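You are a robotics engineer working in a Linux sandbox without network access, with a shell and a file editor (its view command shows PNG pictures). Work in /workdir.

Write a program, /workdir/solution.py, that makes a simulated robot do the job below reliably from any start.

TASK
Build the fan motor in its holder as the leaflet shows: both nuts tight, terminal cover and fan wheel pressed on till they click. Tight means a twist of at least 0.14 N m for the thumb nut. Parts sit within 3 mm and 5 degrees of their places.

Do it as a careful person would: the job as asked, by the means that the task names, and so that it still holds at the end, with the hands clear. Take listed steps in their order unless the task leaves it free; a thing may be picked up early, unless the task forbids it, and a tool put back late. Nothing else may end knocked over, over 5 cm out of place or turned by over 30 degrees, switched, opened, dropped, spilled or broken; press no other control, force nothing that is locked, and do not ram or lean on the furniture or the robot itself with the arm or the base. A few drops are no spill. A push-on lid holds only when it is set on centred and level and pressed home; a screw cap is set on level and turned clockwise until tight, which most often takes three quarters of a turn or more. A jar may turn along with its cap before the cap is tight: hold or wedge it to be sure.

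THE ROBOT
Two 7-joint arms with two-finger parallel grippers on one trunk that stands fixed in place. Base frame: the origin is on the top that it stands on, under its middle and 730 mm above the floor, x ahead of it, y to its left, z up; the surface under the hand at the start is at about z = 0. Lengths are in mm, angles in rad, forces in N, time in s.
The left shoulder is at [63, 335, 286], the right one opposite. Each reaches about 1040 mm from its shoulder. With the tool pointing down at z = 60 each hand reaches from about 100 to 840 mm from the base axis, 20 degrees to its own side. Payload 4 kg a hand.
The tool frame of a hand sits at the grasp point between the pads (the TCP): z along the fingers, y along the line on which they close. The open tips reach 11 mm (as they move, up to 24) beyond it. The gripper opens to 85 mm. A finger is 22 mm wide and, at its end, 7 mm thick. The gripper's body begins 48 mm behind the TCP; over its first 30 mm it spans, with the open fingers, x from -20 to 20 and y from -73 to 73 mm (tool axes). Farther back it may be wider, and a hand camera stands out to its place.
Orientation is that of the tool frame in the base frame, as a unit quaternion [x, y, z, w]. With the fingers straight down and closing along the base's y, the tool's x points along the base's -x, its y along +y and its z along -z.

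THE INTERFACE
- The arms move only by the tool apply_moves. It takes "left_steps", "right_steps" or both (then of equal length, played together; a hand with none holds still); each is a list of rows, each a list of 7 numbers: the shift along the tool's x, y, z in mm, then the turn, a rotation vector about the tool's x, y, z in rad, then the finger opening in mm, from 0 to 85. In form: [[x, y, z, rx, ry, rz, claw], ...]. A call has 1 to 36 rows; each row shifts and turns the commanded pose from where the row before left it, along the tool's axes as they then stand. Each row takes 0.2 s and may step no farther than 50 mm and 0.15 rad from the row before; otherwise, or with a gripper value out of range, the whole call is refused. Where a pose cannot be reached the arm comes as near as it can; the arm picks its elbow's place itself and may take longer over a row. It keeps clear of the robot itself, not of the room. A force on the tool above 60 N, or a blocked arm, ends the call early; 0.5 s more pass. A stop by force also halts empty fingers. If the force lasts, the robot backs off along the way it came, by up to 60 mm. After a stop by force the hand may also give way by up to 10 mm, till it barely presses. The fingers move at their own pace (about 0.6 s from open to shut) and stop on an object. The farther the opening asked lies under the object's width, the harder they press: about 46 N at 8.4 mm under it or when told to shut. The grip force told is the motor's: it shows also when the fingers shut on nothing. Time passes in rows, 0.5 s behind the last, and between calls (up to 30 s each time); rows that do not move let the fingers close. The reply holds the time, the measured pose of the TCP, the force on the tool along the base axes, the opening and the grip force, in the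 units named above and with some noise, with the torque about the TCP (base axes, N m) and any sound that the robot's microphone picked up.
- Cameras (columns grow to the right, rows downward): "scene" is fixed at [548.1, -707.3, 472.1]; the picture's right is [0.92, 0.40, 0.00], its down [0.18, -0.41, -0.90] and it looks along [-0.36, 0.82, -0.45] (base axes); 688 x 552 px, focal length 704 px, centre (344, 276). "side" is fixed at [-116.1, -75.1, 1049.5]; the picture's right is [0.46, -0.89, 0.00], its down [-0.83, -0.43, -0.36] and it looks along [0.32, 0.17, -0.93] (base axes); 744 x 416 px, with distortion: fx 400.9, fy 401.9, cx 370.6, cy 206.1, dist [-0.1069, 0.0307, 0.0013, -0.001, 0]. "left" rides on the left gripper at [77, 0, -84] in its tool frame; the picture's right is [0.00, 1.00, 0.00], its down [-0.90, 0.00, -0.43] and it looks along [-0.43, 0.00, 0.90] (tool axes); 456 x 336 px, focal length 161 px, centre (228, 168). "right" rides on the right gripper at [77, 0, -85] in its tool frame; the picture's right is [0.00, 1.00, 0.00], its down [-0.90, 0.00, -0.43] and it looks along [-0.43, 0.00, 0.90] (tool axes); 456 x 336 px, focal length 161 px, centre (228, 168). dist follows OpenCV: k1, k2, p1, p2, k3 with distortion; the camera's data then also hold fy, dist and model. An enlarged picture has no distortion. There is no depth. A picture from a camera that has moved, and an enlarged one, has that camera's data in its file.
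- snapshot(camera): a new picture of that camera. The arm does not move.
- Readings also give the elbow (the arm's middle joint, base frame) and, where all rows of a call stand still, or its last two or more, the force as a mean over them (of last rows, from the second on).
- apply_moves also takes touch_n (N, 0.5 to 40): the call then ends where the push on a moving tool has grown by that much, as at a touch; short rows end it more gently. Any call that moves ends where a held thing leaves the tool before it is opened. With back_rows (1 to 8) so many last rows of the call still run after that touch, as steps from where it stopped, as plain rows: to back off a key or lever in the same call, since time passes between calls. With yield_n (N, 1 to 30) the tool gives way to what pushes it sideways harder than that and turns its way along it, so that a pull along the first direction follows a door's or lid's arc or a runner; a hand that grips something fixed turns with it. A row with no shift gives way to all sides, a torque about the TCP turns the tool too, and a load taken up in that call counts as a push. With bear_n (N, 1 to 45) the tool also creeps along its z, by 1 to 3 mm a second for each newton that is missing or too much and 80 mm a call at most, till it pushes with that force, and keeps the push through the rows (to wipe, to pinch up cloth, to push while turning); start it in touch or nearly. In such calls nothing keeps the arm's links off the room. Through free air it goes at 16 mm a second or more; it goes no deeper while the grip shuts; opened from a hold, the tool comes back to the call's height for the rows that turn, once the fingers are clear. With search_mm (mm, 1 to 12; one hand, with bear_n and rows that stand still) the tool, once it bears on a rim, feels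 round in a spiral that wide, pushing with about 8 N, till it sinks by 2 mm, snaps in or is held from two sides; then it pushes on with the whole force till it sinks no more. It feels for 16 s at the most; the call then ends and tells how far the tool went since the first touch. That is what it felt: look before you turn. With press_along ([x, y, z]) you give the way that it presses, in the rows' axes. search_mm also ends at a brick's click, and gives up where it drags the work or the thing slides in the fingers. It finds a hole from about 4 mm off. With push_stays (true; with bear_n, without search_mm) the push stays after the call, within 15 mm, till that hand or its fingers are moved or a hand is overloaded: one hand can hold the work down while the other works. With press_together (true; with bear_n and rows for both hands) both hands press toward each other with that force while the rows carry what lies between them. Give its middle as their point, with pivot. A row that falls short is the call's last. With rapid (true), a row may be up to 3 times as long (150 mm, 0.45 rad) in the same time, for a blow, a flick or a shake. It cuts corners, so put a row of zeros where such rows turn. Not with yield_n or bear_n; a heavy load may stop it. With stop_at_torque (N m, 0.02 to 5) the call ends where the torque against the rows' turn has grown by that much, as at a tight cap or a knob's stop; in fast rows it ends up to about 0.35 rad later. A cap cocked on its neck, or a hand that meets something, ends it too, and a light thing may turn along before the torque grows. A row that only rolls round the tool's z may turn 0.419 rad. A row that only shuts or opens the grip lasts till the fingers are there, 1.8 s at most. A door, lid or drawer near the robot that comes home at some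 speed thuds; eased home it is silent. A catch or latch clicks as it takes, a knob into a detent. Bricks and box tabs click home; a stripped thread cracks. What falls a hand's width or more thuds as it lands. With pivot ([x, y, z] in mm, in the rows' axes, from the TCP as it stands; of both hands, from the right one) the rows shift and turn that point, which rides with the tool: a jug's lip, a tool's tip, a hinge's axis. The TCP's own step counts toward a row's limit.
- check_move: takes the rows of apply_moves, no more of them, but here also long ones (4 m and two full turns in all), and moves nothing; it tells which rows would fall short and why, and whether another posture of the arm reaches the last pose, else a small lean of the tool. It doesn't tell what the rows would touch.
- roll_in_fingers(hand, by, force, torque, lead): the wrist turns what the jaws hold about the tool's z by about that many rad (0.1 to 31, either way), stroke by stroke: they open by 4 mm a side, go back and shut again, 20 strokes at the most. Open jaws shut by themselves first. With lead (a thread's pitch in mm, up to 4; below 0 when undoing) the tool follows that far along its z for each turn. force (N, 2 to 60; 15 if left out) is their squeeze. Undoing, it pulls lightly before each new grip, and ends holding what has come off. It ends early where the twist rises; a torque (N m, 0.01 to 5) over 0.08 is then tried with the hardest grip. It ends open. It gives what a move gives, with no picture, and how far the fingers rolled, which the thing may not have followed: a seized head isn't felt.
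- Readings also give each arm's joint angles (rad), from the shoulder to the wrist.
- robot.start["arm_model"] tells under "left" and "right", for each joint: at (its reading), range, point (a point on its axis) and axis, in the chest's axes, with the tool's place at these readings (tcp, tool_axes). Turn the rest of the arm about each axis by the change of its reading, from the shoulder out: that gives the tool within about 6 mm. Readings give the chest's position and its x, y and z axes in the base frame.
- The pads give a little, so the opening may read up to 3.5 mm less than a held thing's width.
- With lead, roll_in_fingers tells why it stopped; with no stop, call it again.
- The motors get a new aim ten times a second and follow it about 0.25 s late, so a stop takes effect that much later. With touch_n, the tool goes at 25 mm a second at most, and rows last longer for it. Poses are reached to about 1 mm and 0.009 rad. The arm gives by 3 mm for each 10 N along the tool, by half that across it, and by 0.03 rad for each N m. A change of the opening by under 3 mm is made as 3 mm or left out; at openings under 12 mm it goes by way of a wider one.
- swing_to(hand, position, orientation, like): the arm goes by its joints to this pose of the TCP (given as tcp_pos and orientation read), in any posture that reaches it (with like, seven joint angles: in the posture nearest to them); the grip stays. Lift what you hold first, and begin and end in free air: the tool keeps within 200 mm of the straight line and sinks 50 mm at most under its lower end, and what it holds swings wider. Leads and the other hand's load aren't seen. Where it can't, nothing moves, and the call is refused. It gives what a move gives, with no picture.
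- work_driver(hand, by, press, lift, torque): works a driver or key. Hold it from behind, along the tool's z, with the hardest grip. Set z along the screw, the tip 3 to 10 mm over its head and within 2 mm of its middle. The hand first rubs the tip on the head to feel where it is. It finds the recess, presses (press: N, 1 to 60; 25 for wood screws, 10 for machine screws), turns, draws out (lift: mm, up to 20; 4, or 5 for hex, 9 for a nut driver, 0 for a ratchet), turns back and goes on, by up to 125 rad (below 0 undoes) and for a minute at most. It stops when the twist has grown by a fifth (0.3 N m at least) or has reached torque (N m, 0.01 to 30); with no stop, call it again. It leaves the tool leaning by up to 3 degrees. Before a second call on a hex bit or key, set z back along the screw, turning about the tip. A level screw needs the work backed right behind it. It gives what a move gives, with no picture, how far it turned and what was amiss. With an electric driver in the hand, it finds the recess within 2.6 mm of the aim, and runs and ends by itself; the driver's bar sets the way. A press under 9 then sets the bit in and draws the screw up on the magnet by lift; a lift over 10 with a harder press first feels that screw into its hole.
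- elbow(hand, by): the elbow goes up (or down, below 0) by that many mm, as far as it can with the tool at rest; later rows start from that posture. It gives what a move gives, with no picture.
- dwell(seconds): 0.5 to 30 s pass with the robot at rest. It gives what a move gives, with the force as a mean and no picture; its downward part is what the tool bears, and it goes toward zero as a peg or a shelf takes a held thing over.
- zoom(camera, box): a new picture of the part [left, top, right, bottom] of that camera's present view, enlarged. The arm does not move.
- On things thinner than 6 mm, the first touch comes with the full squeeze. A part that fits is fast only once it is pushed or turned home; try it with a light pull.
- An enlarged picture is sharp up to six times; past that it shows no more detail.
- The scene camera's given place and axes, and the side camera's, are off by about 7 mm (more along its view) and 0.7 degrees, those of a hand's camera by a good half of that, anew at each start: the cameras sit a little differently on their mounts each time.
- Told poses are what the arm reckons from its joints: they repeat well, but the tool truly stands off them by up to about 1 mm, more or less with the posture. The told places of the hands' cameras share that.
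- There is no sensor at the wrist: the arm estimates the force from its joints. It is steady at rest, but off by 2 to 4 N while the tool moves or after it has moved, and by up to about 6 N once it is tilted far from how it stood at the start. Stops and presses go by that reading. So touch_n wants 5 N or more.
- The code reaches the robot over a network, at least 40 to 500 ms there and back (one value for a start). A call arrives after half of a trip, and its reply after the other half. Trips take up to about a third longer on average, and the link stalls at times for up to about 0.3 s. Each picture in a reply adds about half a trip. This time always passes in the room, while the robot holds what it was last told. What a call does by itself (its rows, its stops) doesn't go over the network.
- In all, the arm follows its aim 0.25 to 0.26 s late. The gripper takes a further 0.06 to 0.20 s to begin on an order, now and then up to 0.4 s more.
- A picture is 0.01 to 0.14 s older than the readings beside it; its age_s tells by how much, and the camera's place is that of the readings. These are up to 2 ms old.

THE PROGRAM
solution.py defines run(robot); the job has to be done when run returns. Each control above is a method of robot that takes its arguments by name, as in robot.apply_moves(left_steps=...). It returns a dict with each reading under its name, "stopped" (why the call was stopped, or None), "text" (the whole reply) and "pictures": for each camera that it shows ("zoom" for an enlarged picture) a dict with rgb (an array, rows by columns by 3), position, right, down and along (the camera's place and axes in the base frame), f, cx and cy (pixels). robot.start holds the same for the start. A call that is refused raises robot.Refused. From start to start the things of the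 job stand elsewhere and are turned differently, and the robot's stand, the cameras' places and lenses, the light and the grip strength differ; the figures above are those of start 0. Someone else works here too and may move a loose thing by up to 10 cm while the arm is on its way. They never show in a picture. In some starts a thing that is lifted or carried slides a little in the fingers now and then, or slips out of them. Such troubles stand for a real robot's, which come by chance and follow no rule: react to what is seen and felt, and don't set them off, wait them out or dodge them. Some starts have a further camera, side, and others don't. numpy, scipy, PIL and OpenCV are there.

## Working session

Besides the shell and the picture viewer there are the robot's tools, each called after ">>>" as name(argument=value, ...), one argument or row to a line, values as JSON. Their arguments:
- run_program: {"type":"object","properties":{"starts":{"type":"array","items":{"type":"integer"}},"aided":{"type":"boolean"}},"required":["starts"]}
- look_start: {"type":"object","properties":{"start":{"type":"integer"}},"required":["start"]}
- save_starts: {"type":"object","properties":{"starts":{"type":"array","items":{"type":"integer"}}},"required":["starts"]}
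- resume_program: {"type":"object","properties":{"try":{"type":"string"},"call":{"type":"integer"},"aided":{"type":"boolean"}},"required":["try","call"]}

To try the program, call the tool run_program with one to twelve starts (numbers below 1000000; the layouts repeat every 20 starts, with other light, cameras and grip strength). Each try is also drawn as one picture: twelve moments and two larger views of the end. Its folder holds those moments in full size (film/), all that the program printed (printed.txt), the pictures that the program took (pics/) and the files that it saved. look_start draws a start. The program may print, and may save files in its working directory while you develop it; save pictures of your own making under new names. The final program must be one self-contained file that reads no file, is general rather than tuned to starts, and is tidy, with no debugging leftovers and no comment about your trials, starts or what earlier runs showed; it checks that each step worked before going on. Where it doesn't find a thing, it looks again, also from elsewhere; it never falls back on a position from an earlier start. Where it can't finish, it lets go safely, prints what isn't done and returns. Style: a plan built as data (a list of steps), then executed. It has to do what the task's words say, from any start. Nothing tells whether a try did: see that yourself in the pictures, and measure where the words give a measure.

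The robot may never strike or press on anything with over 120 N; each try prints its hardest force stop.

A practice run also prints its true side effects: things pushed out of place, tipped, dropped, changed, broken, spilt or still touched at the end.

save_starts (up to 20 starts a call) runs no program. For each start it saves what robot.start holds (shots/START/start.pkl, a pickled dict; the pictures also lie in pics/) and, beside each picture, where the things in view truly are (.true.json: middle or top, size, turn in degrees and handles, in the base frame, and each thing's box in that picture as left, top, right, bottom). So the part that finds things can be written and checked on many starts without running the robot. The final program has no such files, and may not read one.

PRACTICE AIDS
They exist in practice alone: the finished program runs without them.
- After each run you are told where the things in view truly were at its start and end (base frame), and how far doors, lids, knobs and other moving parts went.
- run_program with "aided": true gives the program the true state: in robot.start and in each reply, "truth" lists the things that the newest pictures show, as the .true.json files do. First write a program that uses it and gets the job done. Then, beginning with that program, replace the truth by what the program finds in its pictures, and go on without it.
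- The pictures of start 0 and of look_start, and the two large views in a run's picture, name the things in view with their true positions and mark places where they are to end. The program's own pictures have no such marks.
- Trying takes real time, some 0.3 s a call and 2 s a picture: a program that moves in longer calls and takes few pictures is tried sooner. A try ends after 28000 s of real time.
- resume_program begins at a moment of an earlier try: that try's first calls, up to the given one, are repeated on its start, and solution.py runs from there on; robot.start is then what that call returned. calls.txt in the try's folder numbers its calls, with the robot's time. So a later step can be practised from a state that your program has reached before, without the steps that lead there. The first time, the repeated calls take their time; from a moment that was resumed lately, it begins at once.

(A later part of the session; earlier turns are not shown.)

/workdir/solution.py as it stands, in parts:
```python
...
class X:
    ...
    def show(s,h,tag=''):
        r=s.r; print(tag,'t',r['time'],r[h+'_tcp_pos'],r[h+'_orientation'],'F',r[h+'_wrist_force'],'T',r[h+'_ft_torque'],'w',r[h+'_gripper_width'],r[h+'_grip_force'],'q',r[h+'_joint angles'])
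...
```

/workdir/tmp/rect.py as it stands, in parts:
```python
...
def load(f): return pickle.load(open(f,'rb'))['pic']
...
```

View /workdir/tmp/m.png

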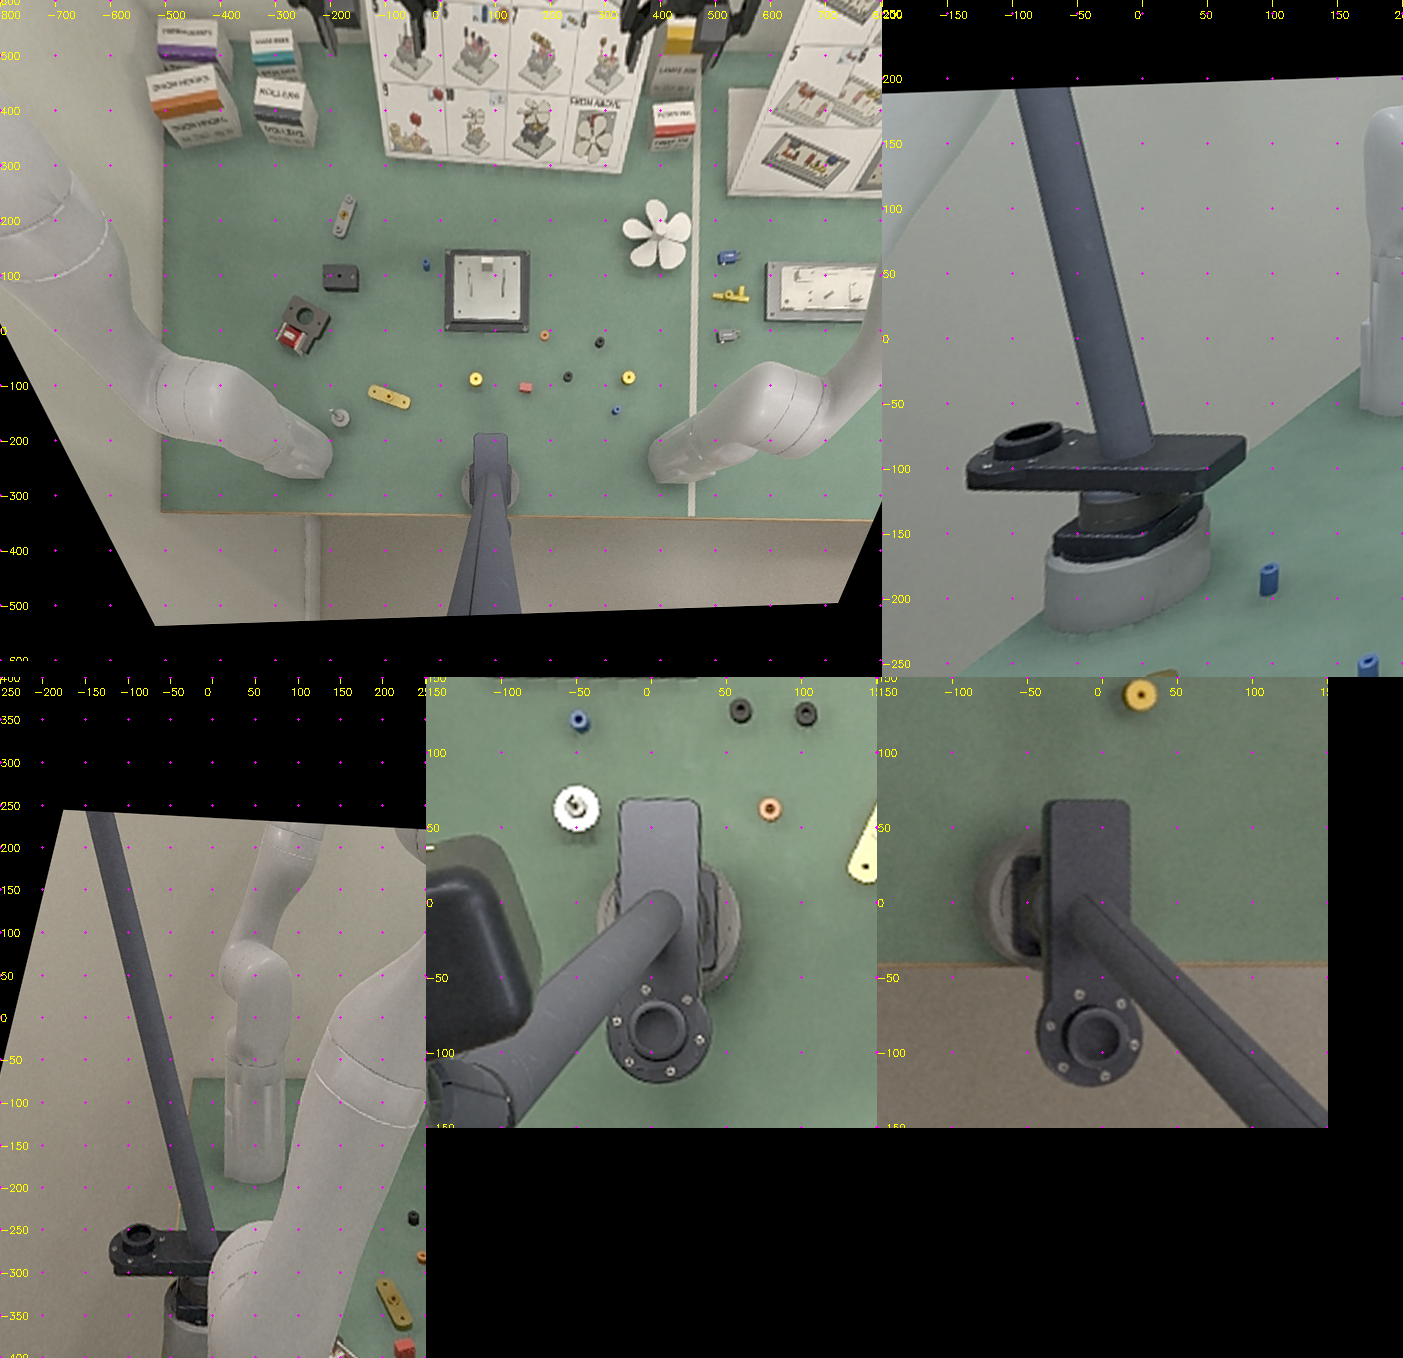

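```bash
mkdir -p /workdir/src; cd /workdir
cat > src/a_geometry.py <<'E'
"""Builds the fan motor in its holder, following the leaflet.

The parts are found with the hand cameras by fitting their shapes to the edges in the pictures.
PLAN lists the leaflet's steps; each is carried out and then checked. Lengths are in mm.
"""
import itertools
from dataclasses import dataclass, field

import cv2
import numpy as np
from scipy import ndimage
from scipy.spatial.transform import Rotation


# ---------------------------------------------------------------- poses (4 x 4 matrices)

def shift(x=0.0, y=0.0, z=0.0):
    pose = np.eye(4)
    pose[:3, 3] = x, y, z
    return pose


def turn(x=0.0, y=0.0, z=0.0):
    """The turn by a rotation vector, in rad."""
    pose = np.eye(4)
    pose[:3, :3] = cv2.Rodrigues(np.array([x, y, z], float))[0]
    return pose


def twist(six):
    return shift(*six[:3]) @ turn(*six[3:6])


def inverse(pose):
    back = np.eye(4)
    back[:3, :3] = pose[:3, :3].T
    back[:3, 3] = -pose[:3, :3].T @ pose[:3, 3]
    return back


def moved(pose, points):
    return np.asarray(points, float) @ pose[:3, :3].T + pose[:3, 3]


def rotation_vector(pose):
    return Rotation.from_matrix(pose[:3, :3]).as_rotvec()


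def heading(pose):
    return np.arctan2(pose[1, 0], pose[0, 0])


def tilt(pose):
    return np.arccos(np.clip(pose[2, 2], -1, 1))


def distance(a, b):
    return float(np.linalg.norm(a[:3, 3] - b[:3, 3]))


def standing(x, y, yaw=0.0, z=0.0):
    return shift(x, y, z) @ turn(z=yaw)


def pointing_down(yaw, pitch=0.0, roll=0.0):
    """Tool orientation. At yaw 0 the camera is on the robot's side; pitch leans the wrist away from it."""
    return turn(z=yaw) @ turn(y=pitch) @ turn(x=roll) @ np.diag([-1.0, 1.0, -1.0, 1.0])


def unit(vectors):
    return vectors / np.maximum(np.linalg.norm(vectors, axis=-1, keepdims=True), 1e-9)
E
cat > src/d_arms.py <<'E'
# ---------------------------------------------------------------- the robot's own shape and reach

CAMERA_MOUNT = np.array([[0.0, -0.9027, -0.4303, 77.0],
                         [1.0, 0.0, 0.0, 0.0],
                         [0.0, -0.4303, 0.9027, -84.4],
                         [0.0, 0.0, 0.0, 1.0]])
CAMERA_MOUNT[:3, :3] = Rotation.from_matrix(CAMERA_MOUNT[:3, :3]).as_matrix()
WRIST_BEHIND_TCP = 309.0


def tip_reach(opening):
    """How far the finger tips stand beyond the TCP: the fingers swing on links."""
    return np.sqrt(57.5 ** 2 - (opening / 2 - 5.7) ** 2) - 33.2


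def finger_balls(opening):
    """Balls (x, y, z, radius) that fill the two fingers, in the tool frame."""
    face, tip = opening / 2, tip_reach(opening)
    side = [(x, face + 3.5, tip - 3.5, 3.5) for x in (-7.5, -2.5, 2.5, 7.5)]
    side += [(x, face + 5, tip - 11, 5) for x in (-6, 0, 6)]
    side += [(x, face + 7, tip - z, 7) for x in (-4, 4) for z in (21, 32)]
    side += [(0, face + 16, tip - 47, 16), (0, face + 28, tip - 55, 15), (0, 42 + opening / 8, -65, 23)]
    return np.array([(x, sign * y, z, r) for x, y, z, r in side for sign in (1, -1)])


HAND_BALLS = np.array([(0, 0, -80, 36), (0, 0, -112, 42), (0, 0, -150, 42), (0, 0, -190, 42), (0, 0, -230, 42),
                       (0, 0, -270, 45), (0, 0, -309, 50), (82, 0, -94, 22), (55, 0, -110, 15),
                       (-52, 0, -100, 28), (60, 25, -180, 28), (60, -25, -180, 28)], float)


def hand_balls(opening):
    return np.vstack([HAND_BALLS, finger_balls(opening)])


def rod(start, end, radius, spacing=25.0):
    start, end = np.asarray(start, float), np.asarray(end, float)
    centres = np.linspace(start, end, int(np.linalg.norm(end - start) / spacing) + 2)
    return np.column_stack([centres, np.full(len(centres), radius)])


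def placed(pose, balls):
    return np.column_stack([moved(pose, balls[:, :3]), balls[:, 3]])


def gap(balls, others):
    """The least distance between two sets of balls; the first set may have leading batch axes."""
    flat = balls.reshape(-1, 4)
    squares = (flat[:, :3] ** 2).sum(1)[:, None] + (others[:, :3] ** 2).sum(1) - 2 * flat[:, :3] @ others[:, :3].T
    gaps = (np.sqrt(np.maximum(squares, 0)) - others[:, 3]).min(1) - flat[:, 3]
    return gaps.reshape(balls.shape[:-1]).min(-1)


MAST_BALLS = np.vstack([rod((0, 0, 5), (0, 0, 60), 48), rod((-13, 0, 108), (-150, 0, 730), 23),
                        [(-170, 0, 800, 130)]] + [rod((-110, y, 99), (58, y, 99), 13, 12) for y in (-17, 0, 17)])


class Arm:
    """Kinematics of one arm, from the model that the robot gives at the start."""

    def __init__(self, side, start):
        model = start["arm_model"][side]
        chest, axes = np.array(start["chest position"]), np.array(start["chest axes"])
        self.zero = np.array(model["at"])
        self.limits = np.array(model["range"])
        self.points = chest + np.array(model["point"]) @ axes
        self.axes = unit(np.array(model["axis"]) @ axes)
        self.tool = shift(*(chest + np.array(model["tcp"]) @ axes))
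        self.tool[:3, :3] = Rotation.from_matrix((np.array(model["tool_axes"]) @ axes).T).as_matrix()
        self.shoulder = np.array([*self.points[0, :2], self.points[1, 2]])
        self.column = rod((*self.shoulder[:2], 0), self.shoulder, 50)

    def chain(self, joints):
        """The tool pose, and a point on each joint's axis with that axis."""
        pose, points, axes = np.eye(4), [], []
        for point, axis, angle in zip(self.points, self.axes, np.asarray(joints) - self.zero):
            points.append(pose[:3, :3] @ point + pose[:3, 3])
            axes.append(pose[:3, :3] @ axis)
            link = turn(*(axis * angle))
            link[:3, 3] = point - link[:3, :3] @ point
            pose = pose @ link
        return pose @ self.tool, np.array(points), np.array(axes)

    def links(self, joints):
        """The tool pose and balls that fill the upper arm and the forearm."""
        tool, points, _ = self.chain(joints)
        return tool, rod(points[1], points[3], 50, 35), rod(points[3], points[5], 47, 35)

    def in_reach(self, wrists):
        span = np.linalg.norm(wrists - self.shoulder, axis=-1)
        return (span > 268) & (span < 712)

    def solve(self, tool, elbow_out=0.0, near=None):
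        """Joint angles for a tool pose, the elbow up and that far beside the arm's plane. None if out of reach."""
        wrist = moved(tool, (0, 0, -WRIST_BEHIND_TCP))
        if not self.in_reach(wrist):
            return None
        ahead = wrist - self.shoulder
        across = unit(np.array([-ahead[1], ahead[0], 0.0]))
        if near is None:
            joints = np.array([np.arctan2(ahead[1], ahead[0]) * np.sign(self.axes[0, 2]), 0.5, 0, 1.7, 0, 0.94, 0])
            reached, _, axes = self.chain(joints)
            joints[6] = np.arctan2(np.cross(reached[:3, 0], tool[:3, 0]) @ axes[6], reached[:3, 0] @ tool[:3, 0])
        else:
            joints = np.array(near, float)
        for _ in range(40):
            reached, points, axes = self.chain(joints)
            error = np.r_[tool[:3, 3] - reached[:3, 3], 300 * rotation_vector(tool @ inverse(reached)),
                          elbow_out - (points[3] - self.shoulder) @ across]
            if np.abs(error).max() < 0.5:
                break
            elbow = np.r_[np.cross(axes[:3], points[3] - points[:3]) @ across, np.zeros(4)]
            slope = np.vstack([np.cross(axes, reached[:3, 3] - points).T, 300 * axes.T, elbow])
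            step = np.linalg.solve(slope.T @ slope + 100 * np.eye(7), slope.T @ error)
            joints += step * min(1.0, 0.4 / np.abs(step).max())
        if near is None:
            joints[6] = (joints[6] + np.pi) % (2 * np.pi) - np.pi
        margin = np.array([0.3, 0.3, 0.3, 0.04, 0.3, 0.1, 0.2])
        within = np.all((joints > self.limits[:, 0] + margin) & (joints < self.limits[:, 1] - margin))
        return joints if within and joints[5] > 0.2 and np.abs(error[:6]).max() < 2 else None
E
cat > src/b_shapes.py <<'E'
# ---------------------------------------------------------------- shapes of the parts

def outline(half, corner, spacing):
    """Points along a rounded rectangle about the origin, with their outward normals."""
    points, normals = [], []
    core = np.array(half) - corner
    for k, signs in enumerate(((1, 1), (-1, 1), (-1, -1), (1, -1))):
        centre = core * signs
        count = int(np.ceil(corner * np.pi / 2 / spacing)) if corner > 0.9 else 0
        for angle in (k + (np.arange(count) + 0.5) / max(count, 1)) * np.pi / 2:
            normals.append((np.cos(angle), np.sin(angle)))
            points.append(centre + corner * np.array(normals[-1]))
        normal = np.array([-np.sin(k * np.pi / 2), np.cos(k * np.pi / 2)])
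        length = 2 * core[k % 2]
        count = int(round(length / spacing))
        for along in (np.arange(count) + 0.5) * length / max(count, 1):
            normals.append(normal)
            points.append(centre + corner * normal + along * np.array([-normal[1], normal[0]]))
    return np.array(points), np.array(normals)


@dataclass
class Prism:
    """An upright prism over a rounded rectangle. `shows` names its edges that are looked for."""
    half: tuple
    z: tuple
    corner: float = 0.0
    at: tuple = (0.0, 0.0)
    holes: tuple = ()
    shows: str = "top bottom sides holes"

    def distance(self, points, holes=False):
        x = np.abs(points[..., 0] - self.at[0]) - self.half[0] + self.corner
        y = np.abs(points[..., 1] - self.at[1]) - self.half[1] + self.corner
        flat = np.hypot(np.maximum(x, 0), np.maximum(y, 0)) + np.minimum(np.maximum(x, y), 0) - self.corner
        for hx, hy, radius in self.holes if holes else ():
            flat = np.maximum(flat, radius - np.hypot(points[..., 0] - hx, points[..., 1] - hy))
        z = np.maximum(self.z[0] - points[..., 2], points[..., 2] - self.z[1])
        return np.hypot(np.maximum(flat, 0), np.maximum(z, 0)) + np.minimum(np.maximum(flat, z), 0)

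    def hides(self, points, eye):
        """Which of the points lie behind this prism as seen from the eye."""
        rays = eye - points
        rays[np.abs(rays) < 1e-9] = 1e-9
        low = (np.r_[np.subtract(self.at, self.half), self.z[0]] - points) / rays
        high = (np.r_[np.add(self.at, self.half), self.z[1]] - points) / rays
        enter = np.maximum(np.minimum(low, high).max(1), 0)
        leave = np.minimum(np.maximum(low, high).min(1), 1)
        hidden = enter < leave
        if hidden.any() and (self.corner or self.holes):
            along = np.linspace(enter[hidden], leave[hidden], 10).T[:, :, None]
            probes = points[hidden, None] + along * rays[hidden, None]
            hidden[hidden] = (self.distance(probes, holes=True) < 1e-6).any(1)
        return hidden

    def rims(self, spacing):
        """Level edges, each as points, directions, and the way out of the material."""
        loops = []
        points, normals = outline(self.half, self.corner, spacing)
        for name, z, up in (("bottom", self.z[0], 0.3), ("top", self.z[1], 1.0)):
            if name in self.shows:
                loops.append((points + self.at, normals, z, up))
        for x, y, radius in self.holes if "holes" in self.shows else ():
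            points, normals = outline((radius, radius), radius, min(spacing, radius / 2.5))
            loops.append((points + (x, y), -normals, self.z[1], 1.0))
        return [np.column_stack([p, np.full(len(p), z), -n[:, 1], n[:, 0], 0 * n[:, 0], n, np.full(len(p), up)])
                for p, n, z, up in loops]

    def flanks(self, eye, spacing):
        """Upright edges: sharp corners, and where a round corner turns away from the eye."""
        if "sides" not in self.shows:
            return []
        heights = np.arange(self.z[0] + spacing, self.z[1] - spacing / 2, 1.5 * spacing)
        lines = []
        for signs in itertools.product((1, -1), repeat=2):
            centre = self.at + (np.array(self.half) - self.corner) * signs
            normals = [unit(np.array(signs, float))]
            if self.corner:
                towards = eye[:2] - centre
                span = np.linalg.norm(towards)
                opening = np.arccos(min(1.0, self.corner / span))
                angles = np.arctan2(towards[1], towards[0]) + np.array([opening, -opening])
                normals = [n for n in np.column_stack([np.cos(angles), np.sin(angles)])
                           if (n * signs >= 0).all() and span > 2 * self.corner + 15]
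            lines += [[(*(centre + self.corner * n), z, 0, 0, 1, *n, 0) for z in heights] for n in normals]
        return [np.array(line) for line in lines if line]


def disc(radius, low, high, bore=0.0, at=(0.0, 0.0), shows="top bottom sides holes"):
    return Prism((radius, radius), (low, high), radius, at, ((*at, bore),) if bore else (), shows)


def bevelled(radius, low, high, bore=0.0, at=(0.0, 0.0), bevel=0.5, foot=True, mouth=0.6):
    """A ring or pin with bevelled top edges."""
    return [disc(radius, low + (bevel if foot else 0), high - bevel, bore, at),
            disc(radius - bevel, high - bevel, high, bore and bore + mouth, at, "top holes")]


@dataclass
class Shape:
    prisms: list
    spacing: float = 1.2
    curves: list = field(default_factory=list)

    def __post_init__(self):
        self.rims = self.curves + [rim for prism in self.prisms for rim in prism.rims(self.spacing)]
        self.height = max(prism.z[1] for prism in self.prisms)
        low = np.min([np.subtract(prism.at, prism.half) for prism in self.prisms], 0)
        high = np.max([np.add(prism.at, prism.half) for prism in self.prisms], 0)
        self.corners = np.array(list(itertools.product(*zip(low, high), (0.0, self.height))))
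        self.middle = self.corners.mean(0)
        self.radius = np.linalg.norm(high - low) / 2

    def edges(self, eye):
        return self.rims + [line for prism in self.prisms for line in prism.flanks(eye, self.spacing)]

    def distance(self, points):
        return np.min([prism.distance(points) for prism in self.prisms], 0)

    def hides(self, points, eye):
        return np.any([prism.hides(points, eye) for prism in self.prisms], 0)


STUD = 28.0
STUD_TOP = 92.0
STUD_HOLES = ((-STUD, 0, 2.8), (STUD, 0, 2.8))
TERMINAL = 47.0

SHAPES = {
    "bracket": Shape(
        [Prism((58, 55), (6, 12), 3, (0, 15), tuple((x, y, 2.75) for x in (-48, 48) for y in (-28, 58)), "top holes"),
         Prism((10, 5), (12, 38), 0, (0, 48), shows="top")]
        + [prism for x in (-STUD, STUD) for prism in (disc(2.5, 12, 90.5, at=(x, 0), shows="sides"),
                                                      disc(1.5, 90.5, STUD_TOP, at=(x, 0), shows="top"))], 2.5),
    "bush": Shape(bevelled(8, 0, 12, 2.8)),
    "spacer": Shape(bevelled(6, 0, 19, 2.8), 1.0),
    "collar": Shape(bevelled(7.5, 0, 8, 3.25)),
    "nut": Shape([disc(7, 0, 8)] + bevelled(10.7, 8, 20, 2.5)),
    "cover": Shape([Prism((10.5, 6.5), (0, 14))]),
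    "bridge": Shape([Prism((38, 11), (0, 8), 8)] + bevelled(8, 8, 11, 3.2, foot=False)
                    + [prism for x in (-STUD, STUD) for prism in bevelled(6, 8, 14, 2.8, (x, 0), foot=False)], 1.5),
    "strap": Shape([Prism((38, 11), (0, 8), 8, holes=STUD_HOLES)] + bevelled(8, 8, 11, 3.2, foot=False), 1.5),
    "stator": Shape(
        [Prism((36, 25), (0, 14), 6, holes=STUD_HOLES + ((0, 0, 15.6),)),
         Prism((16, 14), (0, 21), 4, (0, 46), shows=""), Prism((8, 4), (21, 27), 0, (0, TERMINAL), shows="top"),
         Prism((6, 0.5), (27, 30), 0, (0, TERMINAL), shows="")]
        + [prism for sign in (-1, 1) for prism in (Prism((5, 15.5), (0, 14), 0, (sign * 24.5, 40.5)),
                                                   Prism((1, 16), (0, 25), 0, (sign * 18, 47), shows="top"))], 2.0),
    "rotor": Shape([disc(3, 0, 18, shows="sides"), disc(15, 18, 32)] + bevelled(7.5, 32, 42, foot=False)
                   + [disc(3, 42, 75, shows="bottom sides"), disc(2, 75, 76, shows="top")]),
    "fan": Shape([disc(11, 0, 28, shows="")] + bevelled(11, 28, 48, bevel=1.0, foot=False), 2.0),
}


def finger_shape(opening):
    """What the fingers hide, in the tool frame."""
    face, tip = opening / 2, tip_reach(opening)
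    return Shape([Prism(half, z, at=(0, sign * y), shows="") for sign in (1, -1) for half, z, y in (
        ((12, 5), (tip - 12, tip + 1), face + 5.1), ((12.5, 8), (tip - 38, tip - 12), face + 8.1),
        ((21, 20), (-75, tip - 38), max(face - 25, 0) + 21))])
E
cat > src/c_vision.py <<'E'
# ---------------------------------------------------------------- fitting shapes to pictures

class View:
    """A picture, the pose of its camera, and its colour edges."""

    def __init__(self, picture, camera, blinds=()):
        self.rgb = picture["rgb"]
        self.focal = picture["f"]
        self.centre = np.array([picture["cx"], picture["cy"]]) - 0.5
        self.size = np.array(self.rgb.shape[1::-1])
        self.camera = camera
        self.blinds = list(blinds)
        self.tone = np.log(self.rgb.astype(np.float32) + 16)
        self._slopes = {}

    def pixels(self, local):
        """Where points given in the camera's frame show."""
        return local[..., :2] / np.maximum(local[..., 2:], 1.0) * self.focal + self.centre

    def project(self, points):
        return self.pixels(moved(inverse(self.camera), points))

    def covers(self, pixels, margin=3):
        return np.all((pixels > margin) & (pixels < self.size - 1 - margin), -1)

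    def scale(self, point):
        """Pixels per mm at that point."""
        return self.focal / max(moved(inverse(self.camera), point)[2], 1.0)

    def slopes(self, blur):
        if blur not in self._slopes:
            soft = cv2.GaussianBlur(self.tone, (0, 0), blur)
            self._slopes[blur] = [cv2.Sobel(soft, cv2.CV_32F, 1 - k, k) * (0.31 * np.hypot(blur, 0.8)) for k in (0, 1)]
        return self._slopes[blur]

    def contrast(self, pixels, normals, blur):
        """The step in log colour across the normals, for pixels of shape (rows, columns, 2)."""
        pixels = pixels.astype(np.float32)
        dx, dy = (cv2.remap(slope, pixels, None, cv2.INTER_LINEAR) for slope in self.slopes(blur))
        return np.sqrt(((dx * normals[..., :1] + dy * normals[..., 1:]) ** 2).mean(-1))

    def unhidden(self, points, others=()):
        free = self.covers(self.project(points))
        for shape, pose in [*self.blinds, *others]:
            back = inverse(pose)
            free[free] = ~shape.hides(moved(back, points[free]), moved(back, self.camera[:3, 3]))
        return free

    def edges(self, shape, pose, others=()):
        """The shape's edge points that can be seen, with their directions, in the shape's frame."""
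        edges = np.vstack(shape.edges(moved(inverse(pose), self.camera[:3, 3])))
        free = self.unhidden(moved(pose, edges[:, :3] + 0.25 * edges[:, 6:]), [(shape, pose), *others])
        return edges[free, :6]

    def trace(self, edges, to_camera):
        """Pixels of edge points, and the normals of the edges there."""
        pixels = self.pixels(moved(to_camera, edges[:, :3]))
        along = unit(self.pixels(moved(to_camera, edges[:, :3] + 0.2 * edges[:, 3:6])) - pixels)
        return pixels, along[:, ::-1] * (-1, 1)

    def nearest_edges(self, pixels, normals, reach):
        """For each pixel, how far along its normal the likeliest edge lies, and that edge's contrast."""
        steps = np.linspace(-1.6, 1.6, 33) * reach
        blur = 0.7 if reach < 5 else 1.2
        profile = self.contrast(pixels[:, None] + steps[:, None] * normals[:, None], normals[:, None], blur)
        before, here, after = profile[:, :-2], profile[:, 1:-1], profile[:, 2:]
        merit = (here >= before) * (here > after) * np.sqrt(here) * np.exp(-0.5 * (steps[1:-1] / (0.7 * reach)) ** 2)
        best = (np.arange(len(pixels)), merit.argmax(1))
        bend = np.minimum(before[best] - 2 * here[best] + after[best], -1e-9)
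        fine = np.clip(0.5 * (before[best] - after[best]) / bend, -0.5, 0.5) * (steps[1] - steps[0])
        return steps[1:-1][best[1]] + fine, here[best] * (merit[best] > 0)


@dataclass
class Fit:
    values: np.ndarray
    support: float
    count: int
    spread: np.ndarray
    pose: np.ndarray = None


def fit_edges(sights, sigmas, start=None, reaches=(8, 5, 3, 2, 1.5, 1.5)):
    """Adjusts unknowns, each zero give or take its sigma, till the edges of shapes lie on those of pictures.

    A sight is (view, shape, others, to_camera), where to_camera(unknowns) gives the shape's pose in the
    camera's frame and `others` are (shape, pose) pairs that may hide it.
    """
    sigmas = np.asarray(sigmas, float)
    values = np.zeros(len(sigmas)) if start is None else np.array(start, float)
    free = np.flatnonzero(sigmas > 0)
    support, spread, edges = np.zeros(0), sigmas.copy(), []
    for round_, reach in enumerate(reaches):
        if round_ % 3 == 0:
            edges = [view.edges(shape, view.camera @ to_camera(values), others)
                     for view, shape, others, to_camera in sights]
        slopes, offsets, contrasts = [], [], []
        for (view, _, _, to_camera), points in zip(sights, edges):
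            if len(points) == 0:
                continue
            pixels, normals = view.trace(points, to_camera(values))
            nudged = [view.pixels(moved(to_camera(values + 1e-3 * sigmas * (np.arange(len(values)) == k)),
                                        points[:, :3])) for k in free]
            slopes.append(np.stack([((other - pixels) * normals).sum(1) * 1e3 for other in nudged], 1))
            offset, contrast = view.nearest_edges(pixels, normals, reach)
            offsets.append(offset)
            contrasts.append(contrast)
        if not slopes:
            break
        slope, offset, contrast = np.vstack(slopes), np.concatenate(offsets), np.concatenate(contrasts)
        clear = np.clip((contrast - 0.025) / 0.08, 0, 1)
        step = np.zeros(len(free))
        for _ in range(4):
            weight = clear / (1 + ((offset - slope @ step) / (0.4 * reach)) ** 2) ** 2 / 1.5 ** 2
            normal = slope.T @ (slope * weight[:, None]) + np.eye(len(free))
            step = np.linalg.solve(normal, slope.T @ (weight * offset) - values[free] / sigmas[free])
        values[free] += step * sigmas[free]
        spread[free] = np.sqrt(np.diag(np.linalg.inv(normal))) * sigmas[free]
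        support = clear * (np.abs(offset - slope @ step) < 1.3)
    return Fit(values, float(support.mean()) if len(support) else 0.0, len(support), spread)


def search_edges(view, edges, poses, blur):
    """For each of the poses, how well the edge points lie on edges of the picture."""
    to_camera = inverse(view.camera) @ poses
    points = np.einsum("kij,nj->kni", to_camera[:, :3, :3], edges[:, :3]) + to_camera[:, None, :3, 3]
    pixels = view.pixels(points)
    along = unit(view.pixels(points + 0.2 * np.einsum("kij,nj->kni", to_camera[:, :3, :3], edges[:, 3:6])) - pixels)
    contrast = view.contrast(pixels, along[..., ::-1] * (-1, 1), blur)
    return (contrast / (contrast + 0.15)).mean(1)
E
cat > build.py <<'E'
import sys,glob
src='\n\n'.join(open(f).read() for f in sorted(glob.glob('/workdir/src/*.py')))
open('/workdir/tmp/sol.py','w').write(src)
extra=''.join('\n\n'+open(f).read() for f in sys.argv[1:])
open('/workdir/solution.py','w').write(src+extra)
E
python3 build.py; cd tmp; python3 - <<'E'
from sol import *
import pickle,time
d=pickle.load(open('../shots/0/start.pkl','rb'))
for s in ('left','right'):
    a=Arm(s,d); sg=1 if s=='left' else -1
    print(np.round(a.chain(d[s+'_joint angles'])[0][:3,3],1),d[s+'_tcp_pos'])
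    for P,yaw,pit in (((217,230*sg,366),0,0),((497,230*sg,366),0,0),((354,110,165),0,0),((354,110,165),-1.57,0),((354,110,165),1.57,0),((354,-90,165),3.14,0),((141,420*sg,25),0.65*sg,0.55)):
        t=time.time();q=a.solve(shift(*P)@pointing_down(yaw,pit)); print(s,P,yaw,None if q is None else np.round(q,2),round(time.time()-t,3))
E
```

```text
[418.5 428.8 267.4] [418.3, 428.9, 267.0]
left (217, 230, 366) 0 [ 0.53 -0.31 -0.02  1.91 -0.01  1.54  2.6 ] 0.002
left (497, 230, 366) 0 None 0.001
left (354, 110, 165) 0 [ 0.68  0.32  0.06  1.98 -0.02  0.84  2.53] 0.001
left (354, 110, 165) -1.57 [ 0.68  0.32  0.06  1.98 -0.02  0.84 -2.19] 0.001
left (354, 110, 165) 1.57 [ 0.68  0.32  0.06  1.98 -0.02  0.84  0.96] 0.001
left (354, -90, 165) 3.14 [ 0.98  0.61  0.04  1.49 -0.03  1.05 -0.93] 0.001
left (141, 420, 25) 0.65 None 0.001
[375.8   9.1 260.4] [375.5, 9.7, 260.7]
right (217, -230, 366) 0 [ 0.53 -0.31 -0.02  1.92 -0.01  1.54  2.6 ] 0.001
right (497, -230, 366) 0 None 0.001
right (354, 110, 165) 0 [ 1.    0.64  0.04  1.42 -0.03  1.08  2.18] 0.001
right (354, 110, 165) -1.57 [ 1.    0.64  0.04  1.42 -0.03  1.08  0.61] 0.001
right (354, 110, 165) 1.57 [ 1.    0.64  0.04  1.42 -0.03  1.08 -2.53] 0.001
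right (354, -90, 165) 3.14 [ 0.72  0.35  0.05  1.95 -0.02  0.85 -0.66] 0.001
right (141, -420, 25) -0.65 None 0.001
```

```bash
cd /workdir; df -h . | tail -1; ls runs/005_start0/pics | grep png | tr '\n' ' '; cat > src/e_hands.py <<'E'
# ---------------------------------------------------------------- moving a hand and taking pictures

class Trouble(Exception):
    """A step did not go as planned."""


class Hand:
    """One arm with its gripper and camera. `readings` is shared by both hands and holds the last reply."""

    def __init__(self, robot, side, readings):
        self.robot, self.side, self.readings = robot, side, readings
        self.sign = 1 if side == "left" else -1
        self.arm = Arm(side, robot.start)
        self.aim = self.tool
        self.claw = 85.0
        self.lens = np.eye(4)
        picture = robot.start["pictures"][side]
        self.wide = View(picture, np.eye(4))

    @property
    def tool(self):
        pose = shift(*self.readings[self.side + "_tcp_pos"])
        pose[:3, :3] = Rotation.from_quat(self.readings[self.side + "_orientation"]).as_matrix()
        return pose

    @property
    def joints(self):
        return np.array(self.readings[self.side + "_joint angles"])

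    @property
    def opening(self):
        return self.readings[self.side + "_gripper_width"]

    @property
    def force(self):
        return np.array(self.readings[self.side + "_wrist_force"])

    def call(self, control, **arguments):
        reply = getattr(self.robot, control)(**arguments)
        self.readings.update(reply)
        return reply

    def rows(self, start, goals, step):
        """Rows that lead in straight lines through the goals."""
        rows = []
        for goal in goals:
            spin = rotation_vector(inverse(start) @ goal)
            most_turn = 0.4 if np.hypot(*spin[:2]) < 1e-6 and distance(start, goal) < 1e-6 else 0.14
            count = int(np.ceil(max(1, distance(start, goal) / step, np.linalg.norm(spin) / most_turn)))
            stride = (goal[:3, 3] - start[:3, 3]) / count
            for k in range(count):
                axes = (start @ turn(*(spin * k / count)))[:3, :3]
                rows.append([*map(float, stride @ axes), *map(float, spin / count), float(self.claw)])
            start = goal
        return rows

    def go(self, *goals, claw=None, step=40.0, rest=0, **options):
        """Moves through the tool poses and rests for some rows. Returns the reply."""
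        self.claw = self.claw if claw is None else float(np.clip(claw, 0, 85))
        rows = self.rows(self.aim, goals, step) + [[0.0] * 6 + [self.claw]] * rest
        for first in range(0, len(rows), 36):
            reply = self.call("apply_moves", **{self.side + "_steps": rows[first:first + 36]}, **options)
            if reply["stopped"]:
                break
        self.aim = self.tool if reply["stopped"] or "bear_n" in options else (goals or [self.aim])[-1]
        return reply

    def swing(self, goal, joints):
        reply = self.call("swing_to", hand=self.side, position=goal[:3, 3].tolist(), like=joints.tolist(),
                          orientation=Rotation.from_matrix(goal[:3, :3]).as_quat().tolist())
        self.aim = self.tool if reply["stopped"] else goal
        return reply

    def zoom(self, box):
        picture = self.robot.zoom(camera=self.side, box=[float(edge) for edge in box])["pictures"]["zoom"]
        told = shift(*picture["position"])
        told[:3, :3] = Rotation.from_matrix(np.array([picture[k] for k in ("right", "down", "along")]).T).as_matrix()
        tool = told @ inverse(CAMERA_MOUNT)
        view = View(picture, told @ self.lens, [(finger_shape(self.opening), tool)])
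        view.tool = tool
        return view

    def look(self, points, margin=5.0):
        """An enlarged picture that shows the points, with a margin in mm."""
        local = moved(inverse(self.tool @ CAMERA_MOUNT @ self.lens), points)
        pixels = self.wide.pixels(local)
        low, high = pixels.min(0), pixels.max(0)
        size = high - low + 2 * margin * self.wide.focal / max(local[:, 2].min(), 50)
        size = self.wide.size * np.clip((size / self.wide.size).max(), 1 / 6, 0.99)
        corner = np.clip((low + high - size) / 2, 0, self.wide.size - size)
        return self.zoom([*corner, *(corner + size)])
E
cat > tmp/rec.py <<'E'
import pickle as _pk, time as _time, traceback as _tb
class Recorder:
    def __init__(s,robot):
        s._r=robot; s.start=robot.start; s.Refused=robot.Refused; s.log=[]; s.tag=''; s.npic=0
    def __getattr__(s,name):
        def f(**kw):
            try: r=getattr(s._r,name)(**kw)
            except s.Refused as e:
                s.log.append(dict(name=name,kw=kw,refused=str(e),tag=s.tag)); print('  REFUSED',name,e); raise
            q={k:v for k,v in r.items() if k!='pictures'}
            q['pictures']={c:{k:v for k,v in p.items() if k!='rgb'} for c,p in r.get('pictures',{}).items()}
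            s.npic+=len(q['pictures'])
            s.log.append(dict(name=name,kw=kw,reply=q,tag=s.tag))
            return r
        return f
    def dump(s):
        _pk.dump(dict(start=s.start,log=s.log),open('log.pkl','wb'))
E
cat > tmp/collect.py <<'E'
def run(robot):
    robot=Recorder(robot)
    try: collect(robot)
    finally: robot.dump()
def collect(robot):
    R=dict(robot.start); H={s:Hand(robot,s,R) for s in('left','right')}
    def sw(h,T):
        for e in (0,60,-60):
            q=h.arm.solve(T,e)
            if q is not None: break
        if q is None: print('no ik',T[:3,3]); return False
        h.swing(T,q); return True
    T={}
    for t in robot.start['truth']: T[(t['name'],tuple(t['centre']))]=t
    for h in H.values():
        for x,y,yaw in ((140,215,0),(420,215,12)):
            robot.tag='survey'
            tool=pointing_down(np.radians(yaw)*h.sign); tool=shift(*(np.array([x,y*h.sign,450])-moved(tool,CAMERA_MOUNT[:3,3])))@tool
            sw(h,tool); print(h.side,R['time'],h.joints)
            h.zoom([0,0,228,168]); h.zoom([228,0,456,168])
    if FULL:
        b=[t for t in T.values() if t['name']=='fan bracket'][0]; B=standing(b['centre'][0]-15,b['centre'][1],-np.pi/2)
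        for h in H.values():
            o=H['left' if h.side=='right' else 'right']
            sw(o,shift(420,400*o.sign,380)@pointing_down(-o.sign*0.5))
            robot.tag='calib'
            for yaw,off,z,pit in ((-90,77,150,0),(-90,0,165,0),(-180,0,165,0),(-270,0,165,0),(-270,77,150,0),(-270,60,170,-20),(-270,0,150,25)):
                D=pointing_down(np.radians(yaw),np.radians(pit))
                tool=shift(*(B[:3,3]+[0,0,z]+off*np.array([np.cos(np.radians(yaw)),np.sin(np.radians(yaw)),0])))@D
                if sw(h,tool): h.look(moved(B,SHAPES['bracket'].corners[::2]+[0,0,12]),10)
            for t in T.values():
                k=t['name'].split()[-1].replace('wheel','fan'); c=t['centre']
                if k not in SHAPES or k=='bracket' or (c[1]>b['centre'][1])!=(h.sign>0): continue
                if np.hypot(c[0]-60,c[1]-330*h.sign)<170 or np.hypot(*c[:2])<150 or c[0]>480: continue
                robot.tag='part '+k+' %s %s %s'%(c[0],c[1],t['yaw'])
                for yaw,off,z in ((-45*h.sign,60,130),(-45*h.sign,0,t['size'][2]+45),(-45*h.sign-100*h.sign,-10,t['size'][2]+45)):
                    tool=shift(c[0]+off*np.cos(np.radians(yaw)),c[1]+off*np.sin(np.radians(yaw)),max(z,125 if np.hypot(c[0]-B[0,3],c[1]-B[1,3])<130 else 0))@pointing_down(np.radians(yaw))
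                    if h.arm.solve(tool) is None: continue
                    if off==60: sw(h,tool)
                    else: h.go(tool,rest=3)
                    r=max(t['size'][:2])/2
                    h.look([[c[0]+dx,c[1]+dy,dz] for dx,dy in((r,0),(-r,0),(0,r),(0,-r)) for dz in (0,t['size'][2])],9)
                h.go(shift(z=160-h.aim[2,3])@h.aim)
E
(cat tmp/collect.py; echo "FULL=True") > tmp/c1.py; python3 build.py tmp/rec.py tmp/c1.py
```

```text
/dev/vda        252G  1.6G   80G   2% /
000_left.png 000_right.png 000_scene.png 000_side.png 002_zoom.png 003_zoom.png 004_zoom.png 005_zoom.png 006_zoom.png 009_zoom.png 013_zoom.png 019_zoom.png 020_zoom.png 026_zoom.png 031_zoom.png 038_zoom.png 039_right.png 041_zoom.png 042_right.png 045_zoom.png 046_right.png 048_zoom.png 049_right.png 052_zoom.png 
```

>>> run_program(
  starts=[2,4],
  aided=true,
)

```text
start 2: the program ran to its end; ended at 198 s after 89 calls; force stops 0; side effects: none; picture: runs/008_start2/film.png
truly, at the start (base frame, mm): rubber bush middle [191.0, 164.0, 6.0], turned 39.0 degrees; blue spacer middle [277.0, -99.0, 10.0], turned -140.0 degrees; rubber bush middle [298.0, 255.0, 6.0], turned 124.0 degrees; blue spacer middle [318.0, -57.0, 10.0], turned 156.0 degrees; grey bearing bridge middle [311.0, 374.0, 7.0], turned 146.0 degrees; stator middle [434.0, 245.0, 15.0], turned -127.0 degrees; rotor middle [297.0, 211.0, 38.0], turned -168.0 degrees; orange thrust collar middle [208.0, -166.0, 4.0], turned 25.0 degrees; gold bearing strap middle [187.0, -285.0, 6.0], turned -34.0 degrees; thumb nut middle [259.0, 105.0, 10.0], turned -149.0 degrees; thumb nut middle [187.0, -34.0, 10.0], turned 25.0 degrees; terminal cover middle [504.0, -51.0, 7.0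], turned -146.0 degrees; fan wheel middle [449.0, -232.0, 24.0], turned 57.0 degrees; leaflet middle [654.0, 131.0, 133.0], turned -87.0 degrees; fan bracket middle [354.0, 60.0, 49.0], turned -90.0 degrees; fuse carton middle [639.0, -260.0, 18.0], turned -84.0 degrees
truly, at the end (base frame, mm): rubber bush middle [191.0, 164.0, 6.0], turned 39.0 degrees; blue spacer middle [277.0, -99.0, 10.0], turned -140.0 degrees; rubber bush middle [298.0, 255.0, 6.0], turned 124.0 degrees; blue spacer middle [318.0, -57.0, 10.0], turned 156.0 degrees; grey bearing bridge middle [311.0, 374.0, 7.0], turned 146.0 degrees; stator middle [434.0, 245.0, 15.0], turned -127.0 degrees; rotor middle [297.0, 211.0, 38.0], turned -168.0 degrees; orange thrust collar middle [208.0, -166.0, 4.0], turned 25.0 degrees; gold bearing strap middle [187.0, -285.0, 6.0], turned -34.0 degrees; thumb nut middle [259.0, 105.0, 10.0], turned -149.0 degrees; thumb nut middle [187.0, -34.0, 10.0], turned 25.0 degrees; terminal cover middle [504.0, -51.0, 7.0], turned -146.0 degrees; fan wheel middle [449.0, -232.0, 24.0], turned 57.0 degrees; blue microswitch middle [418.0, -375.0, 6.0], turned -82.0 degrees; fuse carton middle [639.0, -260.0, 18.0], turned -84.0 degrees; yellow latch lever middle [354.0, -378.0, 7.0], turned -96.0 degrees
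left 4.0 [ 0.592 -0.284 -0.026  1.901 -0.003  1.527  2.524]
left 6.7 [ 0.271  0.319  0.08   1.285 -0.028  1.539  2.74 ]
right 9.4 [ 0.604 -0.29  -0.017  1.906 -0.003  1.524  2.52 ]
right 11.9 [ 0.274  0.319  0.082  1.285 -0.026  1.539  2.738]

start 4: the program ran to its end; ended at 215 s after 90 calls; force stops 0; side effects: none; picture: runs/008_start4/film.png
truly, at the start (base frame, mm): rubber bush middle [320.0, -17.0, 6.0], turned -149.0 degrees; blue spacer middle [249.0, 325.0, 10.0], turned -165.0 degrees; rubber bush middle [285.0, 303.0, 6.0], turned -173.0 degrees; blue spacer middle [179.0, -182.0, 10.0], turned -147.0 degrees; grey bearing bridge middle [172.0, 302.0, 7.0], turned -81.0 degrees; stator middle [445.0, 264.0, 15.0], turned -158.0 degrees; rotor middle [402.0, 446.0, 38.0], turned -132.0 degrees; orange thrust collar middle [269.0, -22.0, 4.0], turned 48.0 degrees; gold bearing strap middle [203.0, 121.0, 6.0], turned -20.0 degrees; thumb nut middle [234.0, 176.0, 10.0], turned 8.0 degrees; thumb nut middle [147.0, -67.0, 10.0], turned -154.0 degrees; terminal cover middle [206.0, -84.0, 7.0], turned -98.0 degrees; fan wheel middle [396.0, -197.0, 24.0], turned -76.0 degrees; fan bracket middle [354.0, 110.0, 49.0], turned -90.0 degrees; leaflet middle [640.0, 63.0, 133.0], turned -90.0 degrees; roller carton middle [639.0, 460.0, 28.0], turned -97.0 degrees
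truly, at the end (base frame, mm): rubber bush middle [320.0, -17.0, 6.0], turned -149.0 degrees; blue spacer middle [249.0, 325.0, 10.0], turned -165.0 degrees; rubber bush middle [285.0, 303.0, 6.0], turned -173.0 degrees; blue spacer middle [179.0, -182.0, 10.0], turned -147.0 degrees; grey bearing bridge middle [172.0, 302.0, 7.0], turned -81.0 degrees; stator middle [445.0, 264.0, 15.0], turned -158.0 degrees; rotor middle [402.0, 446.0, 38.0], turned -132.0 degrees; orange thrust collar middle [269.0, -22.0, 4.0], turned 48.0 degrees; gold bearing strap middle [203.0, 121.0, 6.0], turned -20.0 degrees; thumb nut middle [234.0, 176.0, 10.0], turned 8.0 degrees; thumb nut middle [147.0, -67.0, 10.0], turned -154.0 degrees; terminal cover middle [206.0, -84.0, 7.0], turned -98.0 degrees; fan wheel middle [396.0, -197.0, 24.0], turned -76.0 degrees; blue microswitch middle [418.0, -325.0, 6.0], turned -82.0 degrees; yellow latch lever middle [354.0, -328.0, 7.0], turned -96.0 degrees; grey microswitch middle [278.0, -325.0, 6.0], turned -82.0 degrees
left 4.2 [ 5.990e-01 -2.860e-01 -2.300e-02  1.904e+00 -2.000e-03  1.525e+00
  2.522e+00]
left 7.8 [ 0.276  0.319  0.084  1.285 -0.03   1.539  2.738]
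right 10.8 [ 0.599 -0.291 -0.019  1.906 -0.005  1.525  2.525]
right 14.2 [ 0.269  0.318  0.077  1.286 -0.028  1.536  2.737]
```

```bash
cd /workdir; ls runs
```

```text
002_start0
003_start0
004_start0
005_start0
006_start0
007_start0
008_start2
008_start4
```

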